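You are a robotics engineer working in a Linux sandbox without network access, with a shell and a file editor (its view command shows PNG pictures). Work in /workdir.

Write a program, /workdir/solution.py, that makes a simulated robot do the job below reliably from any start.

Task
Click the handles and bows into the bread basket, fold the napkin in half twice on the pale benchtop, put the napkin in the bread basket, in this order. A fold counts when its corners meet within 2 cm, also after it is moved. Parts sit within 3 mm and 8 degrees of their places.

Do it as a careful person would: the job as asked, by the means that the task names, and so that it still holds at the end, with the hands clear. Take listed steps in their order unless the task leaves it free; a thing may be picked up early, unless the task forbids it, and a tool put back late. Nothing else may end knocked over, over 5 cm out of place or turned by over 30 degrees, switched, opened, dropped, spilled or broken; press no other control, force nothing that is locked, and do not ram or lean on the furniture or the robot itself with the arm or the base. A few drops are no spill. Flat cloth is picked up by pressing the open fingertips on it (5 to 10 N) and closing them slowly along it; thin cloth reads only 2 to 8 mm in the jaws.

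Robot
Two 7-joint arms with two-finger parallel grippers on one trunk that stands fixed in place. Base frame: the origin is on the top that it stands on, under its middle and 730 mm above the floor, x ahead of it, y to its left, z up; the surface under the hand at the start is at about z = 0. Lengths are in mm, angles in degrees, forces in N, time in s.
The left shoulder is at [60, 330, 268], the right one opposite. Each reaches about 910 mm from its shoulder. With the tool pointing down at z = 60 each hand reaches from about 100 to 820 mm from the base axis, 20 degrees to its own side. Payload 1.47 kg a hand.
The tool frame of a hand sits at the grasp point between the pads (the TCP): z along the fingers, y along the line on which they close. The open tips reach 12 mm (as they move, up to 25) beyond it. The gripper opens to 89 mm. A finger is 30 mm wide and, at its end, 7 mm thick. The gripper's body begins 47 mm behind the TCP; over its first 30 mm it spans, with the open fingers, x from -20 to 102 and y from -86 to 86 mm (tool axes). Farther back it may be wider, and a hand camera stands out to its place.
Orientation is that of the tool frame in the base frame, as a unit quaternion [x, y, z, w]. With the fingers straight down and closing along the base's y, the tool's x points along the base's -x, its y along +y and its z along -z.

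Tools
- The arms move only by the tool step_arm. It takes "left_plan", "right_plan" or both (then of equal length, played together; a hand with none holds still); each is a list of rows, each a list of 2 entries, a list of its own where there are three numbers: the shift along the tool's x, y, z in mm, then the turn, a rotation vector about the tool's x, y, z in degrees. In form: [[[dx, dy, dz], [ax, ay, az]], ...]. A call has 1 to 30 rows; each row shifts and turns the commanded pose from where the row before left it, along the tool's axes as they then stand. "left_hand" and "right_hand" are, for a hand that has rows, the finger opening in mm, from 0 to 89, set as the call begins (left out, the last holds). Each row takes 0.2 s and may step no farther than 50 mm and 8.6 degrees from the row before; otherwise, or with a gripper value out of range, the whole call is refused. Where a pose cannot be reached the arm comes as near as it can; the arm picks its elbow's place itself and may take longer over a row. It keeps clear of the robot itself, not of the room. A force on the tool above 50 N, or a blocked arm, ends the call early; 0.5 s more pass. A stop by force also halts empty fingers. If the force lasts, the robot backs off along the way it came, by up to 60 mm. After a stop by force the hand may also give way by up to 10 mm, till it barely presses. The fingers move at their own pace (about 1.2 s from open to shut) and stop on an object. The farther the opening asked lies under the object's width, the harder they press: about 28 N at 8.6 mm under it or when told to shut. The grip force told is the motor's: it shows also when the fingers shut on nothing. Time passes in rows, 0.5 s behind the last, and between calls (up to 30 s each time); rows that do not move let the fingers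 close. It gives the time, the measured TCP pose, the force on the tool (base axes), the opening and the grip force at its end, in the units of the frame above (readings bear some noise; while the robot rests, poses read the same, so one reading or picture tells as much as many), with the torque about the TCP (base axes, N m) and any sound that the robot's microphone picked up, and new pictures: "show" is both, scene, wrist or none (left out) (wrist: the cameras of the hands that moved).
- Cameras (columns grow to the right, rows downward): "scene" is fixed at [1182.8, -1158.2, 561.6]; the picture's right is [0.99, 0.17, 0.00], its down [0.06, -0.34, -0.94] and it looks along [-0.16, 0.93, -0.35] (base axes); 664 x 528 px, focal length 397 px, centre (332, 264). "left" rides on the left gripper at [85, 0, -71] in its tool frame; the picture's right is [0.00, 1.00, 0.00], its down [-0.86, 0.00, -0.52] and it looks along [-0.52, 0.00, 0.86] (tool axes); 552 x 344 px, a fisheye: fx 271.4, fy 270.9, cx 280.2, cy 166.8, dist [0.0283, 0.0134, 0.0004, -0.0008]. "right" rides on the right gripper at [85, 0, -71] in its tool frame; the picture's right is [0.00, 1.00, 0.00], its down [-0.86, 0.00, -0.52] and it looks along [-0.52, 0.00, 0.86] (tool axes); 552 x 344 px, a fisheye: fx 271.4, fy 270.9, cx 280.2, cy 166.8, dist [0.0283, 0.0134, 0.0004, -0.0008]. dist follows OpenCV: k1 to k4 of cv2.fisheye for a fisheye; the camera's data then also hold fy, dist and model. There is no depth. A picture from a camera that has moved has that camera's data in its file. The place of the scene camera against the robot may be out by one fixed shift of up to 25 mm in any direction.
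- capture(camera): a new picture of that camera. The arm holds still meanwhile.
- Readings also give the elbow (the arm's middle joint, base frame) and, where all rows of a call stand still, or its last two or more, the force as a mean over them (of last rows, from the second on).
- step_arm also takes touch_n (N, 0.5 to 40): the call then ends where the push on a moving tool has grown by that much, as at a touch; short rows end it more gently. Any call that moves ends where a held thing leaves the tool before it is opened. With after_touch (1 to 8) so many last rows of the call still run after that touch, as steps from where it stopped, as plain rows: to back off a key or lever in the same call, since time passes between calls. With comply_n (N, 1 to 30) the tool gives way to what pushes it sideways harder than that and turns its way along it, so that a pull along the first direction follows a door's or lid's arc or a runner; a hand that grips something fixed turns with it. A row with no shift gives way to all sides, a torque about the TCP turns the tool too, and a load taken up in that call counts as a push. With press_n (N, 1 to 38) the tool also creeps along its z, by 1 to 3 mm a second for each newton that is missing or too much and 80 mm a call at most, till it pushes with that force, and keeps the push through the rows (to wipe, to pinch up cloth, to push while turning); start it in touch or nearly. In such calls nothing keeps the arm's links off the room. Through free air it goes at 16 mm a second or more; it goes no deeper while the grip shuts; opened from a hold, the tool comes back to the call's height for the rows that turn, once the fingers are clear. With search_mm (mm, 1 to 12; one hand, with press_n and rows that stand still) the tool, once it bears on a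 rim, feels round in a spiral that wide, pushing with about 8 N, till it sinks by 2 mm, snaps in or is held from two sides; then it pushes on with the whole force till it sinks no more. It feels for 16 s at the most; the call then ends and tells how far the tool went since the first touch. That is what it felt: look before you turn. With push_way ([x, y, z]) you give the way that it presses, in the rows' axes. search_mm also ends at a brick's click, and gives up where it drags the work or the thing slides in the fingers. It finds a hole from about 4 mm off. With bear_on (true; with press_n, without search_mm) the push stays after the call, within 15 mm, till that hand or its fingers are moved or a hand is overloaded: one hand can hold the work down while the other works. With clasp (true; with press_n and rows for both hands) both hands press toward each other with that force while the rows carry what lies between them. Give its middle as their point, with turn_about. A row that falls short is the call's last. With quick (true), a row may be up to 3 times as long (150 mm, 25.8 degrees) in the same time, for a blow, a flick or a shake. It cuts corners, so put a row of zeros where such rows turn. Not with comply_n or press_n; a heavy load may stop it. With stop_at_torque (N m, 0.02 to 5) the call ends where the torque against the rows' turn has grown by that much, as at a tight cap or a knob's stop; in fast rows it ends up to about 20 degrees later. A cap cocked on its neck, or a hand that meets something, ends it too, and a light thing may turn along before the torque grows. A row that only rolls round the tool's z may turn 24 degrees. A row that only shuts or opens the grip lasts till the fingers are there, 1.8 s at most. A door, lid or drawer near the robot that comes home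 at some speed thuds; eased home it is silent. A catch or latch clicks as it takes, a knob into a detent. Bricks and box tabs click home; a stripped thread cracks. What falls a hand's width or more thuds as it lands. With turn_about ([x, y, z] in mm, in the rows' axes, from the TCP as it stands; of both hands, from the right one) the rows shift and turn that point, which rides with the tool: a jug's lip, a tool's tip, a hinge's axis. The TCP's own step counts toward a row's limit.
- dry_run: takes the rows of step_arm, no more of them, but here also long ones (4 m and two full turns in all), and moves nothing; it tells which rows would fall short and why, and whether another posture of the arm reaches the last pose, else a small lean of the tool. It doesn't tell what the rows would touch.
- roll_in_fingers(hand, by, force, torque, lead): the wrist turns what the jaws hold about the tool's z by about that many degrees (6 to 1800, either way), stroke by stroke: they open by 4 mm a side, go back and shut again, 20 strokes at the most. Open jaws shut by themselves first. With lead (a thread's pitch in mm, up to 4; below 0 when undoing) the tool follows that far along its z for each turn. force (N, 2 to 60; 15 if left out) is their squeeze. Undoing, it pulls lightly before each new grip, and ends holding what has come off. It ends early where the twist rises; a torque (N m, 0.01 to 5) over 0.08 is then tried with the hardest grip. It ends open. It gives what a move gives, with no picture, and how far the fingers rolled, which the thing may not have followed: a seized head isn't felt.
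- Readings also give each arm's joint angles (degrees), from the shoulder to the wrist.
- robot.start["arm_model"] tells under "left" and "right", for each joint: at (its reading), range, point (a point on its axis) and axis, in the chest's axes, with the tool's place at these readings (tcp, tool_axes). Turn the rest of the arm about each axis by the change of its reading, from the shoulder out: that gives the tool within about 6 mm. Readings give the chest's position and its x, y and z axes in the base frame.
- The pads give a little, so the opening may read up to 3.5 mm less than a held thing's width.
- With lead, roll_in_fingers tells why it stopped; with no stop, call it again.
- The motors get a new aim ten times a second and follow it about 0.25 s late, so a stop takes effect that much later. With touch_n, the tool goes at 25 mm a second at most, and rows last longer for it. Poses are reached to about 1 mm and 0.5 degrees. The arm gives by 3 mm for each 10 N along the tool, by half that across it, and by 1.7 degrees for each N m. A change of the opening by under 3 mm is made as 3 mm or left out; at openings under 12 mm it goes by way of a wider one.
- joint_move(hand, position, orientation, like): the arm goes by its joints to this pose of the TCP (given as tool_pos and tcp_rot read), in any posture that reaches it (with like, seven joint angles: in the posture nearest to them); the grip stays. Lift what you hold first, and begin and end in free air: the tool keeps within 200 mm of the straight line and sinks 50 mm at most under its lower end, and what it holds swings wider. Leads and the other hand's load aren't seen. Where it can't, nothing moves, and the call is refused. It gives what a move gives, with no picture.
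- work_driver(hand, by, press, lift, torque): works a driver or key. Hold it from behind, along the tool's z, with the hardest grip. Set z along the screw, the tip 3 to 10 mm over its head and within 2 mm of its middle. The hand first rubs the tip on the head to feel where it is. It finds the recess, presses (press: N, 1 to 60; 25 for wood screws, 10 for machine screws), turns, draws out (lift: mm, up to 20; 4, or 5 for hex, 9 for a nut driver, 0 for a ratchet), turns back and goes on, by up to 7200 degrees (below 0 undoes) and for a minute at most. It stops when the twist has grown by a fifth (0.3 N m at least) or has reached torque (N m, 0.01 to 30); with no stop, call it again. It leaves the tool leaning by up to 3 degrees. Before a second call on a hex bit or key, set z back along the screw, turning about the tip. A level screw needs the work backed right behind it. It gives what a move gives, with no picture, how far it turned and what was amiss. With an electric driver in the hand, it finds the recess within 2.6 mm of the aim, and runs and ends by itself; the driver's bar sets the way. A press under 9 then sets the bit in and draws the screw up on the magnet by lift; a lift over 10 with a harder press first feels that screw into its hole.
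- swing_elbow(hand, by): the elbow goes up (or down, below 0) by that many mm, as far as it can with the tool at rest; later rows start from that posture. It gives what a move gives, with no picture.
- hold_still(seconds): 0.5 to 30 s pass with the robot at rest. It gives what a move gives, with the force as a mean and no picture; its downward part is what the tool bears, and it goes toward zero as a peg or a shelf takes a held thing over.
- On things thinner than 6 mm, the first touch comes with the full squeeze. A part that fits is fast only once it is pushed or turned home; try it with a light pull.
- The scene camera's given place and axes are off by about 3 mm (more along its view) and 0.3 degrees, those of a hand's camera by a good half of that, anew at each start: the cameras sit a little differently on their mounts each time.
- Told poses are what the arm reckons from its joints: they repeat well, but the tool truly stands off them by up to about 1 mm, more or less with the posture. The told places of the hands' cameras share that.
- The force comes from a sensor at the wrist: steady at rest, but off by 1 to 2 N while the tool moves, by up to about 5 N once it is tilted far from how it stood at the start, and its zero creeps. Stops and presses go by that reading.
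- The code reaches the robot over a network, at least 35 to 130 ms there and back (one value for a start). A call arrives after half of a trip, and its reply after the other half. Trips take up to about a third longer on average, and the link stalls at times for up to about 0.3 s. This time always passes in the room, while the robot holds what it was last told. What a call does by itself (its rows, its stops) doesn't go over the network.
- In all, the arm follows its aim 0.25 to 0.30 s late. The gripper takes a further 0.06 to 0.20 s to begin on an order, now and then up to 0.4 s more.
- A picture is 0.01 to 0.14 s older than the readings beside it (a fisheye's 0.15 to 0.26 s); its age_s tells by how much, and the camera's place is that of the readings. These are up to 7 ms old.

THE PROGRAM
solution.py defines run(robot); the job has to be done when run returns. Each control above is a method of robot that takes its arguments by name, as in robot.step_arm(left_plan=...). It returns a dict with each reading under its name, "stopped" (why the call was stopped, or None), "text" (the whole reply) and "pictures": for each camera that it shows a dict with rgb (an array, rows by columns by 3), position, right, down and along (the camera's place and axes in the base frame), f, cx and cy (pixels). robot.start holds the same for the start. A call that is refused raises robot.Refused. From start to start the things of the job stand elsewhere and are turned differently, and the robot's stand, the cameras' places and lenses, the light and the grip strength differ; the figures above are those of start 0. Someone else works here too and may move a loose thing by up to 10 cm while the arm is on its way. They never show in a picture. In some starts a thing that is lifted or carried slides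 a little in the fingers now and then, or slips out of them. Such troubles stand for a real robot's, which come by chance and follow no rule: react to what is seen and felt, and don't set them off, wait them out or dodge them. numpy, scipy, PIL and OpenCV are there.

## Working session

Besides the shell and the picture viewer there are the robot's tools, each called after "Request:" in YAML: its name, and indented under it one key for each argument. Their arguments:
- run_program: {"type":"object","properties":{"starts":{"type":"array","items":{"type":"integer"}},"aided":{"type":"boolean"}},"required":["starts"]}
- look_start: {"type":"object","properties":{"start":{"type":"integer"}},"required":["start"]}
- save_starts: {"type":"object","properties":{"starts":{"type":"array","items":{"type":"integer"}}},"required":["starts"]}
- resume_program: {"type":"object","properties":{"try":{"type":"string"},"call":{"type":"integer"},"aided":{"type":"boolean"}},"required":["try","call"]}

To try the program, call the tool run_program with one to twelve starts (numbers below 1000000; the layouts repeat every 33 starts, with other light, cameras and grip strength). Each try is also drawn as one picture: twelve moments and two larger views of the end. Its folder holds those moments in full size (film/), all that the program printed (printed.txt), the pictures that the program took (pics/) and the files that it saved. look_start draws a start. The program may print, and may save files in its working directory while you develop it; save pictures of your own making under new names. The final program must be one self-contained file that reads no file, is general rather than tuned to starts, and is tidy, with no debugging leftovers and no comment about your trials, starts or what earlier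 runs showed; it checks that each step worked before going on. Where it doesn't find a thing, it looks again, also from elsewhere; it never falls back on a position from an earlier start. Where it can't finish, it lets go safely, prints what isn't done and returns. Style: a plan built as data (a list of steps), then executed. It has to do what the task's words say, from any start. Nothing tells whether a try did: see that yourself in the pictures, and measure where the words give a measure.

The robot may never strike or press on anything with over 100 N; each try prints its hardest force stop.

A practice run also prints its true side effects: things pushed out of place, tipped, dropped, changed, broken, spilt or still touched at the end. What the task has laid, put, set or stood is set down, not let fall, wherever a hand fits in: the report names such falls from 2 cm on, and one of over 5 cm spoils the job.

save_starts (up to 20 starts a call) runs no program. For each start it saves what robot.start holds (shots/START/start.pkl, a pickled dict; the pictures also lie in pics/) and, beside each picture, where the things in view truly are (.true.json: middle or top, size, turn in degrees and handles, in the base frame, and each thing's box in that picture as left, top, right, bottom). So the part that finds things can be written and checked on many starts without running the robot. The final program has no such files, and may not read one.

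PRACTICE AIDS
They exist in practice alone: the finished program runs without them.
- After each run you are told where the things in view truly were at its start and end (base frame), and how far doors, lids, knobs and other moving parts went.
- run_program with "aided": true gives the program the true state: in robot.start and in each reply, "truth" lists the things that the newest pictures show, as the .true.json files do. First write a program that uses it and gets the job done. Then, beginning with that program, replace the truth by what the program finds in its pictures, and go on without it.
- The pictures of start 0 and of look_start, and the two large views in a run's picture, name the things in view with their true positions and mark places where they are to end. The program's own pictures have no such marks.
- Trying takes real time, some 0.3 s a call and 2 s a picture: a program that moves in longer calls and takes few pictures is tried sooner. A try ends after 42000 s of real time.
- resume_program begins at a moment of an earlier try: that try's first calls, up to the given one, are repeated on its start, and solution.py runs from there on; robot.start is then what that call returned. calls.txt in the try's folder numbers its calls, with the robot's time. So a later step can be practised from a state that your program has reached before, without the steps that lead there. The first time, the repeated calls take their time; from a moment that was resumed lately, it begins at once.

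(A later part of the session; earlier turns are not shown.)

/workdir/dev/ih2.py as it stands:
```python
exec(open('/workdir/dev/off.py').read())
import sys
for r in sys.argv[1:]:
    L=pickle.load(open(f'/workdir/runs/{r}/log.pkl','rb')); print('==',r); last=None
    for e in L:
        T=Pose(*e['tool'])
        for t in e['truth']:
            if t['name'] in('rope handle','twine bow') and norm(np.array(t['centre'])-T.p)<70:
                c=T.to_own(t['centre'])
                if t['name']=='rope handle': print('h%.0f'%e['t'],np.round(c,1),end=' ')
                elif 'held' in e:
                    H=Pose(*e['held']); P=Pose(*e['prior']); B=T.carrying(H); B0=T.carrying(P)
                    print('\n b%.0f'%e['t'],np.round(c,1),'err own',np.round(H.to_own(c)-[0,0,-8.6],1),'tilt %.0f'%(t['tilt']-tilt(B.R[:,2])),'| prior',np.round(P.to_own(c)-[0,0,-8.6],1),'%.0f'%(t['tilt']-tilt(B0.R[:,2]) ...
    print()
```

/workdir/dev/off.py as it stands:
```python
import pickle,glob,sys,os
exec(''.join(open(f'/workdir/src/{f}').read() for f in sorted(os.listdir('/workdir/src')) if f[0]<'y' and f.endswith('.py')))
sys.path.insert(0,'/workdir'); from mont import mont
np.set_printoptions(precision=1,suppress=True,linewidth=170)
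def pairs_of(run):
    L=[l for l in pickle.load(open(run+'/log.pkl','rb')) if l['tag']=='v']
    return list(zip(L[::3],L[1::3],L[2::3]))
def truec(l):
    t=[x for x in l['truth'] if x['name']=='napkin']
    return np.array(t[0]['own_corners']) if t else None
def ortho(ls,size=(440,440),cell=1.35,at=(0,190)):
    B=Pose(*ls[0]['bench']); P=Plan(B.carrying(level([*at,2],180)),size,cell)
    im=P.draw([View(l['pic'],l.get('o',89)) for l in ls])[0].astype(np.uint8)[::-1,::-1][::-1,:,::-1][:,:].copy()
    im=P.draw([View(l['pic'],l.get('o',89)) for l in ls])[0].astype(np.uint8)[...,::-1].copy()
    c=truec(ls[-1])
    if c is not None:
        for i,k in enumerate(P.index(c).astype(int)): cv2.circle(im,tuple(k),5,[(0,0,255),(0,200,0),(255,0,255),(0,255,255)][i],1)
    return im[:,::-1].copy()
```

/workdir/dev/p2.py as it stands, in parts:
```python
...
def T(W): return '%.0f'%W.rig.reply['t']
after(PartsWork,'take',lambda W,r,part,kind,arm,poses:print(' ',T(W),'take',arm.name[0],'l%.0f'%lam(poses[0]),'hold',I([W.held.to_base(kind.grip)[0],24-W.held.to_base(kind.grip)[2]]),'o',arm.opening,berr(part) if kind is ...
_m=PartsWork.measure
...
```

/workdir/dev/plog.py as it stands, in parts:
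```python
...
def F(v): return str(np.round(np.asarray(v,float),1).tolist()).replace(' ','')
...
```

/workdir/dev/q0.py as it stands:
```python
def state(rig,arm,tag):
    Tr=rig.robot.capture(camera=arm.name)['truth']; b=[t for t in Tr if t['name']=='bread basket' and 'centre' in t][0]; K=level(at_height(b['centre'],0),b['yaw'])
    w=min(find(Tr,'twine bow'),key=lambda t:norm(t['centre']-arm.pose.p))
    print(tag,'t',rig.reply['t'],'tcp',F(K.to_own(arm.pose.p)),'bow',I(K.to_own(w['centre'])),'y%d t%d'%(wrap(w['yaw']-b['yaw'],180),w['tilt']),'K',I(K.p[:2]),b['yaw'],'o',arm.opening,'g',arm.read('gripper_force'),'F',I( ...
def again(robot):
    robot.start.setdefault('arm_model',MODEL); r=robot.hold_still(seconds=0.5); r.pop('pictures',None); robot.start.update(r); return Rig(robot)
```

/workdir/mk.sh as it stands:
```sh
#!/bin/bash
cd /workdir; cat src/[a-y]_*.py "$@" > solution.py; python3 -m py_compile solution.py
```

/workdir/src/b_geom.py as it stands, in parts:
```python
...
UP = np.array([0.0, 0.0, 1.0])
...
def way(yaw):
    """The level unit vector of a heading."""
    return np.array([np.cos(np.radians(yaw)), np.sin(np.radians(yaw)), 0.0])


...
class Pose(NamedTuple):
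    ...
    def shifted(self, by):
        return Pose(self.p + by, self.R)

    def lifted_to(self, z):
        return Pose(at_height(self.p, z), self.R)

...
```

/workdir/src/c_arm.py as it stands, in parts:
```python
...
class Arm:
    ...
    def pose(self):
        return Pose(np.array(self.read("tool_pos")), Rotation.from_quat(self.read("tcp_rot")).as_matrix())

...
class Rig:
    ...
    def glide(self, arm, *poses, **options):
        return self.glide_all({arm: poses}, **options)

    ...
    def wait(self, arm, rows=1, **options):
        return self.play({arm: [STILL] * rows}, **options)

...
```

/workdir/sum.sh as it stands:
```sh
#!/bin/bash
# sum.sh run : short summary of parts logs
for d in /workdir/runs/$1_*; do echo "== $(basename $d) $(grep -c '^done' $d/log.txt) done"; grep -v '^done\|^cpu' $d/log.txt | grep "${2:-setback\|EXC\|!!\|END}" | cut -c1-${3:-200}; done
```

Request:
run_program:
  starts: [100,101,113,149,117,152,136,142]
  aided: true

```text
start 100: the program ran to its end; ended at 443 s after 318 calls; force stops 0; side effects: bb handle1 is still touched; picture: runs/102_start100/film.png
truly, at the start (base frame, mm): rope handle middle [719.0, -404.0, 44.0], turned 119.0 degrees; rope handle middle [695.0, -361.0, 44.0], turned 119.0 degrees; twine bow middle [545.0, -286.0, 14.0], turned 119.0 degrees; twine bow middle [703.0, -241.0, 11.0], turned 103.0 degrees; twine bow middle [639.0, -184.0, 19.0], turned -156.0 degrees; napkin middle [316.0, -242.0, 14.0], its own corners [[454.0, -189.0, 1.0], [399.0, -233.0, 1.0], [161.0, -260.0, 2.0], [320.0, -299.0, 1.0]], 25% lying open; pale benchtop top [276.0, -247.0, 0.0], turned 135.0 degrees; bread basket top [187.0, 103.0, 5.0], turned 135.0 degrees; wound flower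 pot middle [283.0, -657.0, 38.0], turned 135.0 degrees; lantern foot middle [389.0, -764.0, 83.0], turned 135.0 degrees; handle board middle [665.0, -308.0, 11.0], turned 119.0 degrees; bread basket middle [187.0, 103.0, 23.0], turned 135.0 degrees
truly, at the end (base frame, mm): rope handle middle [719.0, -404.0, 44.0], turned 119.0 degrees; rope handle middle [268.0, 53.0, 208.0], turned 63.0 degrees; twine bow middle [545.0, -286.0, 14.0], turned 119.0 degrees; twine bow middle [703.0, -241.0, 11.0], turned 103.0 degrees; twine bow middle [639.0, -184.0, 19.0], turned -156.0 degrees; napkin middle [316.0, -242.0, 14.0], its own corners [[454.0, -189.0, 1.0], [399.0, -233.0, 1.0], [161.0, -260.0, 2.0], [320.0, -299.0, 1.0]], 25% lying open; pale benchtop top [276.0, -247.0, 0.0], turned 135.0 degrees; bread basket top [187.0, 103.0, 5.0], turned 135.0 degrees; bread basket middle [187.0, 103.0, 23.0], turned 135.0 degrees

start 101: the program ran to its end; ended at 463 s after 313 calls; force stops 0; side effects: bb bow1 is still touched; picture: runs/102_start101/film.png
truly, at the start (base frame, mm): rope handle middle [731.0, -372.0, 44.0], turned 126.0 degrees; rope handle middle [702.0, -332.0, 44.0], turned 126.0 degrees; twine bow middle [543.0, -222.0, 19.0], turned 71.0 degrees; twine bow middle [665.0, -223.0, 25.0], turned 126.0 degrees; twine bow middle [607.0, -159.0, 11.0], turned -169.0 degrees; napkin middle [341.0, -246.0, 12.0], its own corners [[486.0, -210.0, 1.0], [416.0, -236.0, 1.0], [180.0, -270.0, 1.0], [381.0, -323.0, 1.0]], 30% lying open; pale benchtop top [276.0, -247.0, 0.0], turned 135.0 degrees; bread basket top [187.0, 103.0, 5.0], turned 135.0 degrees; wound flower pot middle [283.0, -657.0, 38.0], turned 135.0 degrees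; handle board middle [666.0, -284.0, 11.0], turned 126.0 degrees; bread basket middle [187.0, 103.0, 23.0], turned 135.0 degrees; lantern foot middle [389.0, -764.0, 83.0], turned 135.0 degrees
truly, at the end (base frame, mm): rope handle middle [269.0, 16.0, 68.0], turned 135.0 degrees; rope handle middle [103.0, 182.0, 68.0], turned 135.0 degrees; twine bow middle [544.0, -222.0, 19.0], turned 71.0 degrees; twine bow middle [665.0, -223.0, 165.0], turned 126.0 degrees; twine bow middle [607.0, -159.0, 11.0], turned -169.0 degrees; napkin middle [341.0, -246.0, 12.0], its own corners [[486.0, -210.0, 1.0], [416.0, -236.0, 1.0], [180.0, -270.0, 1.0], [381.0, -323.0, 1.0]], 30% lying open; pale benchtop top [276.0, -247.0, 0.0], turned 135.0 degrees; bread basket top [186.0, 99.0, 5.0], turned 135.0 degrees; handle board middle [666.0, -284.0, 11.0], turned 126.0 degrees

start 113: the program ran to its end; ended at 959 s after 659 calls; force stops 0; side effects: bb bow2 is still touched; picture: runs/102_start113/film.png
truly, at the start (base frame, mm): rope handle middle [344.0, -665.0, 44.0], turned 103.0 degrees; rope handle middle [333.0, -616.0, 44.0], turned 103.0 degrees; twine bow middle [238.0, -565.0, 14.0], turned -91.0 degrees; twine bow middle [249.0, -427.0, 10.0], turned -38.0 degrees; twine bow middle [326.0, -432.0, 19.0], turned 169.0 degrees; napkin middle [72.0, -180.0, 13.0], its own corners [[213.0, -233.0, 9.0], [148.0, -230.0, 1.0], [-28.0, -67.0, 1.0], [51.0, -247.0, 1.0]], 30% lying open; pale benchtop top [70.0, -220.0, 0.0], turned 90.0 degrees; bread basket top [255.0, 90.0, 5.0], turned 90.0 degrees; lantern foot middle [-215.0, -665.0, 83.0], turned 90.0 degrees; bread basket middle [255.0, 90.0, 23.0], turned 90.0 degrees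; handle board middle [319.0, -558.0, 11.0], turned 103.0 degrees; dyed twine ball middle [-275.0, -785.0, 34.0], turned -50.0 degrees; wound flower pot middle [-215.0, -515.0, 38.0], turned 90.0 degrees
truly, at the end (base frame, mm): rope handle middle [253.0, -33.0, 68.0], turned 90.0 degrees; rope handle middle [253.0, 202.0, 68.0], turned 90.0 degrees; twine bow middle [238.0, -565.0, 14.0], turned -91.0 degrees; twine bow middle [249.0, -428.0, 10.0], turned -38.0 degrees; twine bow middle [328.0, -434.0, 179.0], turned 168.0 degrees; napkin middle [72.0, -180.0, 13.0], its own corners [[213.0, -233.0, 9.0], [148.0, -230.0, 1.0], [-28.0, -67.0, 1.0], [51.0, -247.0, 1.0]], 30% lying open; pale benchtop top [70.0, -220.0, 0.0], turned 90.0 degrees; bread basket top [253.0, 84.0, 5.0], turned 90.0 degrees; handle board middle [319.0, -558.0, 11.0], turned 103.0 degrees

start 149: the program ran to its end; ended at 421 s after 254 calls; force stops 0; side effects: bb bow1 is still touched; picture: runs/102_start149/film.png
truly, at the start (base frame, mm): rope handle middle [399.0, -200.0, 44.0], turned 99.0 degrees; rope handle middle [392.0, -151.0, 44.0], turned 99.0 degrees; twine bow middle [305.0, 10.0, 19.0], turned 176.0 degrees; twine bow middle [409.0, -37.0, 25.0], turned 99.0 degrees; twine bow middle [418.0, 35.0, 19.0], turned 180.0 degrees; napkin middle [253.0, 190.0, 14.0], its own corners [[396.0, 155.0, 1.0], [322.0, 159.0, 1.0], [102.0, 259.0, 1.0], [259.0, 126.0, 1.0]], 31% lying open; pale benchtop top [120.0, 230.0, 0.0], turned 90.0 degrees; bread basket top [305.0, 540.0, 5.0], turned 90.0 degrees; handle board middle [382.0, -92.0, 11.0], turned 99.0 degrees; bread basket middle [305.0, 540.0, 23.0], turned 90.0 degrees
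truly, at the end (base frame, mm): rope handle middle [301.0, 421.0, 68.0], turned -90.0 degrees; rope handle middle [303.0, 656.0, 68.0], turned 90.0 degrees; twine bow middle [305.0, 10.0, 19.0], turned 176.0 degrees; twine bow middle [409.0, -36.0, 166.0], turned 99.0 degrees; twine bow middle [418.0, 35.0, 19.0], turned 180.0 degrees; napkin middle [253.0, 190.0, 14.0], its own corners [[396.0, 155.0, 1.0], [322.0, 159.0, 1.0], [102.0, 259.0, 1.0], [259.0, 126.0, 1.0]], 31% lying open; pale benchtop top [120.0, 230.0, 0.0], turned 90.0 degrees; bread basket top [302.0, 538.0, 5.0], turned 90.0 degrees; handle board middle [382.0, -92.0, 11.0], turned 99.0 degrees

start 117: the program ran to its end; ended at 632 s after 430 calls; force stops 0; side effects: bb bow1 is still touched; picture: runs/102_start117/film.png
truly, at the start (base frame, mm): rope handle middle [329.0, -607.0, 44.0], turned 88.0 degrees; rope handle middle [331.0, -557.0, 44.0], turned 88.0 degrees; twine bow middle [379.0, -370.0, 19.0], turned 17.0 degrees; twine bow middle [310.0, -363.0, 19.0], turned 42.0 degrees; napkin middle [131.0, -168.0, 16.0], its own corners [[253.0, -235.0, 1.0], [198.0, -221.0, 1.0], [-18.0, -93.0, 1.0], [117.0, -207.0, 9.0]], 26% lying open; pale benchtop top [120.0, -170.0, 0.0], turned 90.0 degrees; bread basket top [305.0, 140.0, 5.0], turned 90.0 degrees; lantern foot middle [-165.0, -615.0, 83.0], turned 90.0 degrees; bread basket middle [305.0, 140.0, 23.0], turned 90.0 degrees; dyed twine ball middle [-225.0, -735.0, 34.0], turned -50.0 degrees; wound flower pot middle [-165.0, -465.0, 38.0], turned 90.0 degrees; handle board middle [333.0, -497.0, 11.0], turned 88.0 degrees
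truly, at the end (base frame, mm): rope handle middle [302.0, 18.0, 68.0], turned -91.0 degrees; rope handle middle [304.0, 253.0, 68.0], turned 89.0 degrees; twine bow middle [326.0, -526.0, 19.0], turned 7.0 degrees; twine bow middle [377.0, -370.0, 165.0], turned 17.0 degrees; twine bow middle [310.0, -363.0, 19.0], turned 42.0 degrees; napkin middle [131.0, -168.0, 16.0], its own corners [[253.0, -235.0, 1.0], [198.0, -221.0, 1.0], [-18.0, -93.0, 1.0], [117.0, -207.0, 9.0]], 26% lying open; pale benchtop top [120.0, -170.0, 0.0], turned 90.0 degrees; bread basket top [303.0, 135.0, 5.0], turned 89.0 degrees; handle board middle [333.0, -497.0, 11.0], turned 88.0 degrees

start 152: the program ran to its end; ended at 279 s after 170 calls; force stops 0; side effects: bb bow1 is still touched; picture: runs/102_start152/film.png
truly, at the start (base frame, mm): rope handle middle [370.0, -499.0, 44.0], turned 86.0 degrees; rope handle middle [374.0, -449.0, 44.0], turned 86.0 degrees; twine bow middle [415.0, -258.0, 16.0], turned -160.0 degrees; twine bow middle [417.0, -341.0, 25.0], turned 86.0 degrees; twine bow middle [346.0, -246.0, 10.0], turned -64.0 degrees; napkin middle [241.0, -78.0, 14.0], its own corners [[370.0, -173.0, 1.0], [303.0, -131.0, 1.0], [110.0, 34.0, 1.0], [184.0, -138.0, 1.0]], 29% lying open; pale benchtop top [120.0, -70.0, 0.0], turned 90.0 degrees; bread basket top [305.0, 240.0, 5.0], turned 90.0 degrees; handle board middle [378.0, -389.0, 11.0], turned 86.0 degrees; bread basket middle [305.0, 240.0, 23.0], turned 90.0 degrees
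truly, at the end (base frame, mm): rope handle middle [304.0, 119.0, 68.0], turned 90.0 degrees; rope handle middle [303.0, 354.0, 68.0], turned 90.0 degrees; twine bow middle [405.0, -240.0, 14.0], turned -157.0 degrees; twine bow middle [417.0, -340.0, 164.0], turned 87.0 degrees; twine bow middle [346.0, -245.0, 10.0], turned -65.0 degrees; napkin middle [241.0, -78.0, 14.0], its own corners [[370.0, -173.0, 1.0], [303.0, -131.0, 1.0], [110.0, 34.0, 1.0], [184.0, -138.0, 1.0]], 29% lying open; pale benchtop top [120.0, -70.0, 0.0], turned 90.0 degrees; bread basket top [304.0, 237.0, 5.0], turned 90.0 degrees; handle board middle [378.0, -387.0, 11.0], turned 86.0 degrees

start 136: the program ran to its end; ended at 259 s after 151 calls; force stops 0; side effects: bb bow2 is still touched; picture: runs/102_start136/film.png
truly, at the start (base frame, mm): rope handle middle [410.0, -567.0, 44.0], turned 91.0 degrees; rope handle middle [409.0, -517.0, 44.0], turned 91.0 degrees; twine bow middle [339.0, -362.0, 17.0], turned -45.0 degrees; twine bow middle [473.0, -417.0, 19.0], turned -103.0 degrees; twine bow middle [445.0, -322.0, 19.0], turned -47.0 degrees; napkin middle [241.0, -151.0, 15.0], its own corners [[370.0, -219.0, 1.0], [311.0, -204.0, 1.0], [131.0, -47.0, 1.0], [212.0, -187.0, 7.0]], 24% lying open; pale benchtop top [170.0, -120.0, 0.0], turned 90.0 degrees; bread basket top [355.0, 190.0, 5.0], turned 90.0 degrees; handle board middle [408.0, -457.0, 11.0], turned 91.0 degrees; bread basket middle [355.0, 190.0, 23.0], turned 90.0 degrees
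truly, at the end (base frame, mm): rope handle middle [353.0, 69.0, 68.0], turned 90.0 degrees; rope handle middle [353.0, 304.0, 68.0], turned 90.0 degrees; twine bow middle [336.0, -363.0, 17.0], turned -49.0 degrees; twine bow middle [471.0, -416.0, 19.0], turned -102.0 degrees; twine bow middle [445.0, -323.0, 172.0], turned -47.0 degrees; napkin middle [241.0, -151.0, 15.0], its own corners [[370.0, -219.0, 1.0], [311.0, -204.0, 1.0], [131.0, -47.0, 1.0], [212.0, -187.0, 7.0]], 24% lying open; pale benchtop top [170.0, -120.0, 0.0], turned 90.0 degrees; handle board middle [406.0, -457.0, 11.0], turned 92.0 degrees

start 142: the program ran to its end; ended at 227 s after 133 calls; force stops 0; side effects: none; picture: runs/102_start142/film.png
truly, at the start (base frame, mm): rope handle middle [712.0, -369.0, 44.0], turned 126.0 degrees; rope handle middle [682.0, -328.0, 44.0], turned 126.0 degrees; twine bow middle [528.0, -258.0, 14.0], turned -60.0 degrees; twine bow middle [568.0, -307.0, 14.0], turned -87.0 degrees; twine bow middle [677.0, -271.0, 24.0], turned 39.0 degrees; napkin middle [362.0, -197.0, 12.0], its own corners [[487.0, -123.0, 1.0], [428.0, -176.0, 1.0], [213.0, -252.0, 1.0], [396.0, -248.0, 1.0]], 27% lying open; pale benchtop top [276.0, -247.0, 0.0], turned 135.0 degrees; bread basket top [187.0, 103.0, 5.0], turned 135.0 degrees; bread basket middle [187.0, 103.0, 23.0], turned 135.0 degrees; handle board middle [647.0, -279.0, 11.0], turned 126.0 degrees
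truly, at the end (base frame, mm): rope handle middle [104.0, 184.0, 68.0], turned 136.0 degrees; rope handle middle [615.0, -463.0, 7.0], turned 129.0 degrees; twine bow middle [528.0, -258.0, 14.0], turned -60.0 degrees; twine bow middle [568.0, -307.0, 14.0], turned -87.0 degrees; twine bow middle [677.0, -271.0, 24.0], turned 39.0 degrees; napkin middle [362.0, -197.0, 12.0], its own corners [[487.0, -123.0, 1.0], [428.0, -176.0, 1.0], [213.0, -252.0, 1.0], [396.0, -248.0, 1.0]], 27% lying open; pale benchtop top [276.0, -247.0, 0.0], turned 135.0 degrees; bread basket top [188.0, 101.0, 5.0], turned 135.0 degrees; bread basket middle [188.0, 101.0, 23.0], turned 135.0 degrees
```

```bash
cd /workdir; ./sum.sh $(ls runs | tail -1 | cut -d_ -f1) | sed 's/the commanded pose.*//' | uniq -c | cut -c5-
```

```text
  1 == 102_start100 0 done
  3 setback (click in the left handle): the left handle does not go into its holes
  7 setback (click in the left handle): the right hand can't bring the left handle to its seat
  1 END 443 basket [317,217] 0 ['[-735,-18,44]y-16t0', '[-93,-22,208]y-72t48', '[-528,22,14]y-16t180', '[-608,-122,11]y-32t91', '[-523,-117,19]y69t90']
  1 == 102_start101 2 done
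  2 setback (click in the right handle): the right handle does not go into its holes
  1 EXC TypeError("can't multiply sequence by non-int of type 'numpy.bool'") [('run', 2012), ('execute', 1857), ('click_in', 1426), ('set_in', 1412), ('fetch_bow', 1406), ('measure', 1984)]
  1 == 102_start113 2 done
  4 setback (click in the left handle): the left handle does not go into its holes
  2 setback (click in the right handle): the right handle does not go into its holes
  1 EXC TypeError("can't multiply sequence by non-int of type 'numpy.bool'") [('run', 2012), ('execute', 1857), ('click_in', 1426), ('set_in', 1412), ('fetch_bow', 1406), ('measure', 1984)]
  1 == 102_start117 2 done
  3 setback (click in the right handle): the right handle does not go into its holes
  1 EXC TypeError("can't multiply sequence by non-int of type 'numpy.bool'") [('run', 2012), ('execute', 1857), ('click_in', 1426), ('set_in', 1412), ('fetch_bow', 1406), ('measure', 1984)]
  1 == 102_start136 2 done
  1 setback (click in the left bow): the fingers met something on their way to the bow
  1 EXC TypeError("can't multiply sequence by non-int of type 'numpy.bool'") [('run', 2012), ('execute', 1857), ('click_in', 1426), ('set_in', 1412), ('fetch_bow', 1406), ('measure', 1984)]
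  1 == 102_start142 1 done
  1    !! step_arm 102.2 stopped in row 6 (right hand): the held thing left the tool; 
  1 setback (click in the left handle): the handle has slipped
 10 setback (click in the right handle): no handle is left on the board
  1 END 227 basket [313,219] 0 ['[118,1,68]y1t0', '[-701,97,7]y-6t93', '[-494,13,14]y-15t180', '[-557,20,14]y-42t180', '[-609,-83,24]y84t2']
  1 == 102_start149 2 done
  1 setback (click in the right handle): the right handle does not go into its holes
  1 EXC TypeError("can't multiply sequence by non-int of type 'numpy.bool'") [('run', 2012), ('execute', 1857), ('click_in', 1426), ('set_in', 1412), ('fetch_bow', 1406), ('measure', 1984)]
  1 == 102_start152 2 done
  1 EXC TypeError("can't multiply sequence by non-int of type 'numpy.bool'") [('run', 2012), ('execute', 1857), ('click_in', 1426), ('set_in', 1412), ('fetch_bow', 1406), ('measure', 1984)]
```

```bash
cd /workdir && sed -i "s/'firm'\*W.firm/'firm'*int(W.firm)/g" dev/p2.py; for s in 100 101 113 117 149 152 136 142; do echo == $s; grep "take\|dabs\|approach\|pressed" runs/102_start$s/log.txt | cut -c1-135 | tr -s ' ' | sed 's/approach //; s/short //' | tr '\n' '|' | cut -c1-1100; echo; done; python3 dev/ih2.py 102_start100 102_start113 102_start142| cut -c1-400
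```

```text
== 100
 98 take r l30 hold [1,12] o 9.1 firm| l30 10.8 t0| dabs 211 35 [0,0]8.9 [-2,0]8.9 [2,0]10.8 [-4,-5]10.8 [-5,4]11.0 [4,-4]10.7 [5,3]10.7 o 10.9 basket [0.1,-1.5]y-0.3| l30 10.7 t0| dabs 324 35 [0,0]10.9 [-2,0]10.5 [2,0]10.8 [-4,-4]10.6 [-5,4]11.0 [4,-4]10.5 [4,4]10.5 o 10.9 basket [-0.4,-0.6]y-0.4| l30 10.5 t0| dabs 436 35 [0,1]10.4 [-2,-1]10.9 [2,0]10.6 [-4,-3]10.7 [-5,4]10.7 [4,-5]10.5 [4,5]10.6 o 11.2 basket [0.5,-1.1]y-0.4|

== 101
 96 take r l40 hold [0,13] o 8.8 firm| l40 11.1 t0| dabs 117 1 [0,1]5.2 o 10.9 basket [0.6,-1.3]y0.0| pressed 25 121 True dz -0.2| 146 take r l0 hold [0,13] o 8.8 firm| l-0 11.0 t0| dabs 258 35 [0,1]9.7 [-2,-1]11.0 [1,0]10.2 [-4,-4]10.9 [-5,3]11.1 [4,-3]10.8 [4,4]11.5 o 10.9 basket [-0.1,-1.1]y-0.3| l-0 10.9 t0| dabs 372 35 [1,0]10.6 [-2,1]11.2 [2,-1]11.2 [-5,-4]10.6 [-4,4]10.9 [4,-4]10.7 [5,3]11.0 o 10.9 basket [0.1,0.8]y-0.2| l-0 10.8 t0| dabs 409 5 [0,-1]10.7 [-2,0]10.8 [2,0]10.8 [-1,-2]10.6 [-1,2]3.3 o 10.9 basket [0.6,-1.7]y-0.2| pressed 25 413 True dz -0.4| 463 take r l0 hold [0,7] o 38.1 t0(0) d[1.2,0.6,1.4] y0 firm|

== 113
 105 take r l0 hold [0,13] o 9.0 firm| l0 11.0 t0| dabs 227 37 [-1,0]11.0 [-1,0]10.8 [2,0]11.1 [-4,-4]10.8 [-5,4]10.8 [4,-4]11.0 [5,4]10.9 o 10.9 basket [0.4,0.5]y0.1| l0 10.8 t0| dabs 346 35 [0,0]11.0 [-2,0]11.1 [2,0]10.8 [-5,-4]10.8 [-4,4]11.1 [4,-3]10.9 [5,3]10.9 o 10.9 basket [-0.1,1.0]y0.1| l0 11.0 t0| dabs 466 35 [0,1]9.6 [-3,0]10.8 [3,0]10.7 [-5,-4]10.7 [-5,4]10.7 [5,-4]10.6 [4,4]10.7 o 10.9 basket [0.2,1.0]y0.0| l0 10.6 t0| dabs 584 35 [0,1]10.5 [-3,0]10.7 [2,0]10.7 [-4,-4]10.8 [-5,4]10.7 [4,-4]10.8 [5,4]10.6 o 10.9 basket [-0.1,0.6]y0.0| l0 10.4 t0| dabs 607 1 [0,0]3.5 o 10.9 basket [0.7,0.6]y-0.0| pressed 25 611 True dz -1.3| 636 take r l0 hold [0,12] o 9.0 firm| l-0 11.1 t0| dabs 750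 35 [0,0]11.0 [-2,0]11.0 [2,0]11.2 [-5,-4]11.0 [-4,4]11.1 [4,-4]10.8 [5,4]10.8 o 10.9 basket [-0.1,1.6]y-0.1| l-0 11.0 t0| dabs 869 35 [0,0]11.3 [-2,0]11.1 [2,0]11.3 [-4,-4]11.0 [-4,4]10.8 [4,-4]11.1 [4,4]10.7 o 10.9 basket [-0.7,1.1]y-0.2| l-0 10.9 t0| dabs 896 1 [0,1]3.4 o 10.9 basket [0.0,0.9]y-0.1| pressed 25 900 True dz -0.2| 959 take l l-40 hold [5,5] o 38.2 t90(90) d[-0.9,1.2,0.6] y1 fir

== 117
 104 take r l0 hold [0,13] o 8.7 firm| l0 11.0 t0| dabs 134 5 [0,0]11.0 [-3,0]11.1 [2,0]11.2 [-1,-2]11.0 [-1,2]4.2 o 10.8 basket [0.8,-0.4]y0.1| pressed 25 138 False dz 0.6| l0 0.7 | pressed 38 168 True z 123| 189 take r l0 hold [0,13] o 8.7 firm| l-0 11.1 t0| dabs 304 35 [0,0]9.4 [-2,0]11.0 [2,0]10.7 [-4,-3]10.9 [-5,4]11.1 [5,-4]10.9 [5,3]10.9 o 10.8 basket [-0.5,-0.3]y0.1| l-0 10.8 t0| dabs 418 35 [0,0]9.3 [-3,0]11.3 [2,0]10.8 [-4,-4]10.5 [-5,4]11.0 [4,-4]10.6 [4,4]10.5 o 10.8 basket [0.2,0.0]y0.1| l-0 10.8 t0| dabs 534 35 [-1,0]8.8 [-2,0]10.3 [2,0]10.7 [-4,-5]10.8 [-5,4]10.5 [4,-4]10.3 [4,4]10.4 o 10.8 basket [0.2,-0.1]y0.2| l-0 10.4 t0| dabs 570 6 [0,0]7.8 [-2,0]10.4 [1,-1]9.1 [0,-1]9.2 [-1,2]10.3 [1,-2]4.4 o 10.8 basket [0.3,0.1]y0.1| pressed 25 575 True dz -0.8| 632 take l l-30 hold [-6,-1] o 38.4 t90(90) d[2.0,0.8,-0.1] y-1 |

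== 149
 85 take l l0 hold [0,13] o 8.6 firm| l-0 4.3 t0| dabs 129 7 [0,0]4.5 [-2,0]4.4 [2,0]4.4 [-1,-2]4.5 [-1,2]3.1 [1,-2]4.5 [1,1]-2.3 o 10.8 basket [2.2,-1.6]y0.1| pressed 25 133 False dz -6.2| l0 -0.3 | pressed 38 160 True z 122| 180 take l l10 hold [-1,13] o 8.6 firm| l10 7.1 t0| dabs 306 35 [-1,1]5.1 [-2,-1]7.3 [2,-1]7.0 [-5,-4]6.4 [-4,3]6.3 [5,-3]6.2 [4,3]6.3 o 10.8 basket [1.1,-1.9]y-0.1| l10 3.5 t0| dabs 366 7 [0,0]1.7 [-2,0]3.1 [1,0]-1.3 [-1,-2]-0.5 [-1,2]-1.5 [1,-1]-0.5 [0,2]-1.9 o 10.4 basket [2.1,-0.7]y-0.1| pressed 25 370 True dz -15.1| 421 take l l0 hold [1,8] o 37.4 t0(0) d[2.3,-0.2,1.9] y0 firm|

== 152
 102 take r l20 hold [0,13] o 9.6 firm| l20 11.8 t0| dabs 140 7 [0,-1]11.7 [-3,0]11.7 [3,0]11.7 [-1,-1]11.6 [-1,2]9.8 [1,-2]11.7 [1,2]5.1 o 11.6 basket [0.6,-1.0]y0.1| pressed 25 144 True dz -0.0| 170 take r l0 hold [0,12] o 8.8 firm| l0 11.3 t0| dabs 199 4 [0,-1]10.1 [-3,1]11.3 [2,0]11.3 [-1,-2]4.7 o 10.8 basket [0.2,-1.4]y-0.2| pressed 25 203 False dz 0.7| l0 0.8 | pressed 38 229 True z 124| 279 take r l20 hold [0,5] o 37.6 t0(0) d[-0.1,-1.8,1.1] y1 firm|

== 136
 92 take r l0 hold [0,13] o 8.7 firm| l0 11.1 t0| dabs 113 1 [0,0]3.6 o 10.8 basket [-0.9,-0.5]y-0.1| pressed 25 117 True dz -0.1| 141 take r l0 hold [0,13] o 8.7 firm| l0 10.9 t0| dabs 160 1 [0,0]3.7 o 10.8 basket [-1.0,-1.8]y-0.3| pressed 25 165 True dz -0.4| l-50 11.3 | 258 take r l-10 hold [-12,7] o 38.0 t90(90) d[0.4,1.6,0.4] y-0 |

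== 142
 102 take r l40 hold [0,13] o 0.0 firm| 147 take r l40 hold [0,12] o 9.0 firm| l40 10.5 t0| dabs 211 14 [1,0]8.2 [-2,0]8.4 [2,0]8.0 [-3,2]8.6 [4,-2]8.1 [3,2]8.4 [-7,0]3.3 o 9.0 basket [0.6,1.1]y-0.0| pressed 25 215 True dz -3.0|

== 102_start100
h104 [13.6  1.  34.6] h106 [14.   0.2 34.9] h109 [13.6  0.1 35.7] h215 [14.1 -0.3 35.2] h217 [13.2 -0.3 34.8] h221 [13.4 -0.5 34.9] h328 [13.1 -0.9 34.2] h330 [13.7 -1.1 34.7] h334 [14.1 -1.4 35. ] h440 [13.  -1.4 34.8] h443 [13.3 -1.6 34.1] 
== 102_start113
h110 [-0.3  0.4 37.6] h112 [-1.1  0.6 37.7] h115 [-0.5  0.  37. ] h232 [-0.6  0.7 37.2] h233 [-0.2  1.2 37.4] h239 [-0.6  0.8 37.8] h350 [-0.8  0.3 37.2] h352 [-0.2 -0.1 37.6] h358 [-1.   0.3 37.1] h470 [-0.8  0.1 37.5] h472 [-1.3  0.2 37. ] h478 [-1.2  1.  37.2] h589 [-0.7 -0.5 37. ] h590 [-0.9 -0.2 36.3] h596 [-1.2 -0.3 36.4] h641 [-1.4  0.4 38.8] h643 [-0.4  0.2 39.1] h646 [-1.2  0.3 38.6] h755
 b959 [12.8 -1.2 25.3] err own [-1.9  0.3  0.2] tilt 1 | prior [-2.1  0.  -0.9] 0
== 102_start142
h154 [17.8 -1.2 31.7] h156 [18.5 -1.2 31.6] h160 [18.4 -0.5 30.7] 
```

```bash
cd /workdir && sed -n '58,72p' runs/102_start113/calls.txt | tr '\n' ';'; cat > dev/q5.py <<'E'
@guarded
def run(robot):
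    rig=again(robot); arm=rig.arms[1]; P=arm.pose; rim=P.p[2]; ax=np.array([way(180),way(90)]); P=P.shifted(-6*ax[0]); print(P.p)
    def over(s): rig.glide(arm,arm.pose.lifted_to(rim+2.5),P.shifted(np.array(s)@ax+2.5*UP),stride=10); rig.glide(arm,P.shifted(np.array(s)@ax+2.5*UP))
    def now(): return np.r_[(arm.pose.p-P.p)@ax.T,rim-arm.pose.p[2]]
    R=[]
    for a in (-1.6,-.8,0,.8,1.6):
        for b in (-1.6,-.8,0,.8,1.6):
            over((a,b)); rig.glide(arm,arm.pose.lifted_to(rim-6),stride=2,touch_n=4); R.append(now())
    R=np.array(R); print(F(R[R[:,2]>0.5])); w=np.clip(R[:,2]-0.3,0,2.5)**2; c=w@R[:,:2]/w.sum(); print('c',c)
    for r in (1.0,1.4,1.9):
        for d in ((1,0),(0,1)):
            s=c+r*np.array(d); o=[]
            over(s); rig.glide(arm,arm.pose.lifted_to(rim-6),stride=3,touch_n=10); o.append(now()-[*c,0])
            over(s); rig.glide(arm,arm.pose.lifted_to(rim-6),stride=2,touch_n=4); o.append(now()-[*c,0])
            rig.wait(arm,4,press_n=6,comply_n=1); o.append(now()-[*c,0]); print(r,d,F(o),rig.snapped)
            if rig.snapped: return
E
./mk.sh dev/dbg.py dev/plog.py dev/q0.py dev/q5.py && echo ok
```

```text
58 111.6 s capture;59 113.6 s joint_move;60 115.0 s step_arm;61 115.2 s capture;62 116.7 s joint_move;63 116.8 s dry_run;64 118.2 s step_arm;65 119.5 s step_arm;66 120.5 s step_arm;67 122.3 s step_arm;68 123.5 s step_arm;69 125.0 s step_arm;70 126.3 s step_arm;71 127.8 s step_arm;72 129.1 s step_arm;ok
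```

```bash
cd /workdir && ls && wc -l src/* && cat dev/q5.py && cat mk.sh && sed -n 55,75p runs/102_start113/calls.txt 2>/dev/null | cut -c1-220; ls runs | tail -20
```

```text
__pycache__
cam.py
dev
last.sh
lp.sh
mk.sh
mont.py
pics
pio.py
runs
shots
solution.py
src
start0
sum.sh
tab.py
v
x2.sh
   14 src/a_head.py
  113 src/b_geom.py
  371 src/c_arm.py
   98 src/d_view.py
  129 src/e_napsee.py
   86 src/f_things.py
  104 src/g_bow.py
  173 src/h_scene.py
  367 src/k_parts.py
  369 src/m_napkin.py
   47 src/x_steps.py
 1871 total
@guarded
def run(robot):
    rig=again(robot); arm=rig.arms[1]; P=arm.pose; rim=P.p[2]; ax=np.array([way(180),way(90)]); P=P.shifted(-6*ax[0]); print(P.p)
    def over(s): rig.glide(arm,arm.pose.lifted_to(rim+2.5),P.shifted(np.array(s)@ax+2.5*UP),stride=10); rig.glide(arm,P.shifted(np.array(s)@ax+2.5*UP))
    def now(): return np.r_[(arm.pose.p-P.p)@ax.T,rim-arm.pose.p[2]]
    R=[]
    for a in (-1.6,-.8,0,.8,1.6):
        for b in (-1.6,-.8,0,.8,1.6):
            over((a,b)); rig.glide(arm,arm.pose.lifted_to(rim-6),stride=2,touch_n=4); R.append(now())
    R=np.array(R); print(F(R[R[:,2]>0.5])); w=np.clip(R[:,2]-0.3,0,2.5)**2; c=w@R[:,:2]/w.sum(); print('c',c)
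    for r in (1.0,1.4,1.9):
        for d in ((1,0),(0,1)):
            s=c+r*np.array(d); o=[]
            over(s); rig.glide(arm,arm.pose.lifted_to(rim-6),stride=3,touch_n=10); o.append(now()-[*c,0])
            over(s); rig.glide(arm,arm.pose.lifted_to(rim-6),stride=2,touch_n=4); o.append(now()-[*c,0])
            rig.wait(arm,4,press_n=6,comply_n=1); o.append(now()-[*c,0]); print(r,d,F(o),rig.snapped)
            if rig.snapped: return
#!/bin/bash
cd /workdir; cat src/[a-y]_*.py "$@" > solution.py; python3 -m py_compile solution.py
55 110.0 s step_arm
56 110.1 s capture
57 111.5 s step_arm
58 111.6 s capture
59 113.6 s joint_move
60 115.0 s step_arm
61 115.2 s capture
62 116.7 s joint_move
63 116.8 s dry_run
64 118.2 s step_arm
65 119.5 s step_arm
66 120.5 s step_arm
67 122.3 s step_arm
68 123.5 s step_arm
69 125.0 s step_arm
70 126.3 s step_arm
71 127.8 s step_arm
72 129.1 s step_arm
73 130.5 s step_arm
74 131.8 s step_arm
75 133.3 s step_arm
095_start103
095_start109
095_start116
095_start117
095_start119
095_start99
096_start119
097_start119
098_start119
099_start103
100_start99
101_start99
102_start100
102_start101
102_start113
102_start117
102_start136
102_start142
102_start149
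102_start152
```

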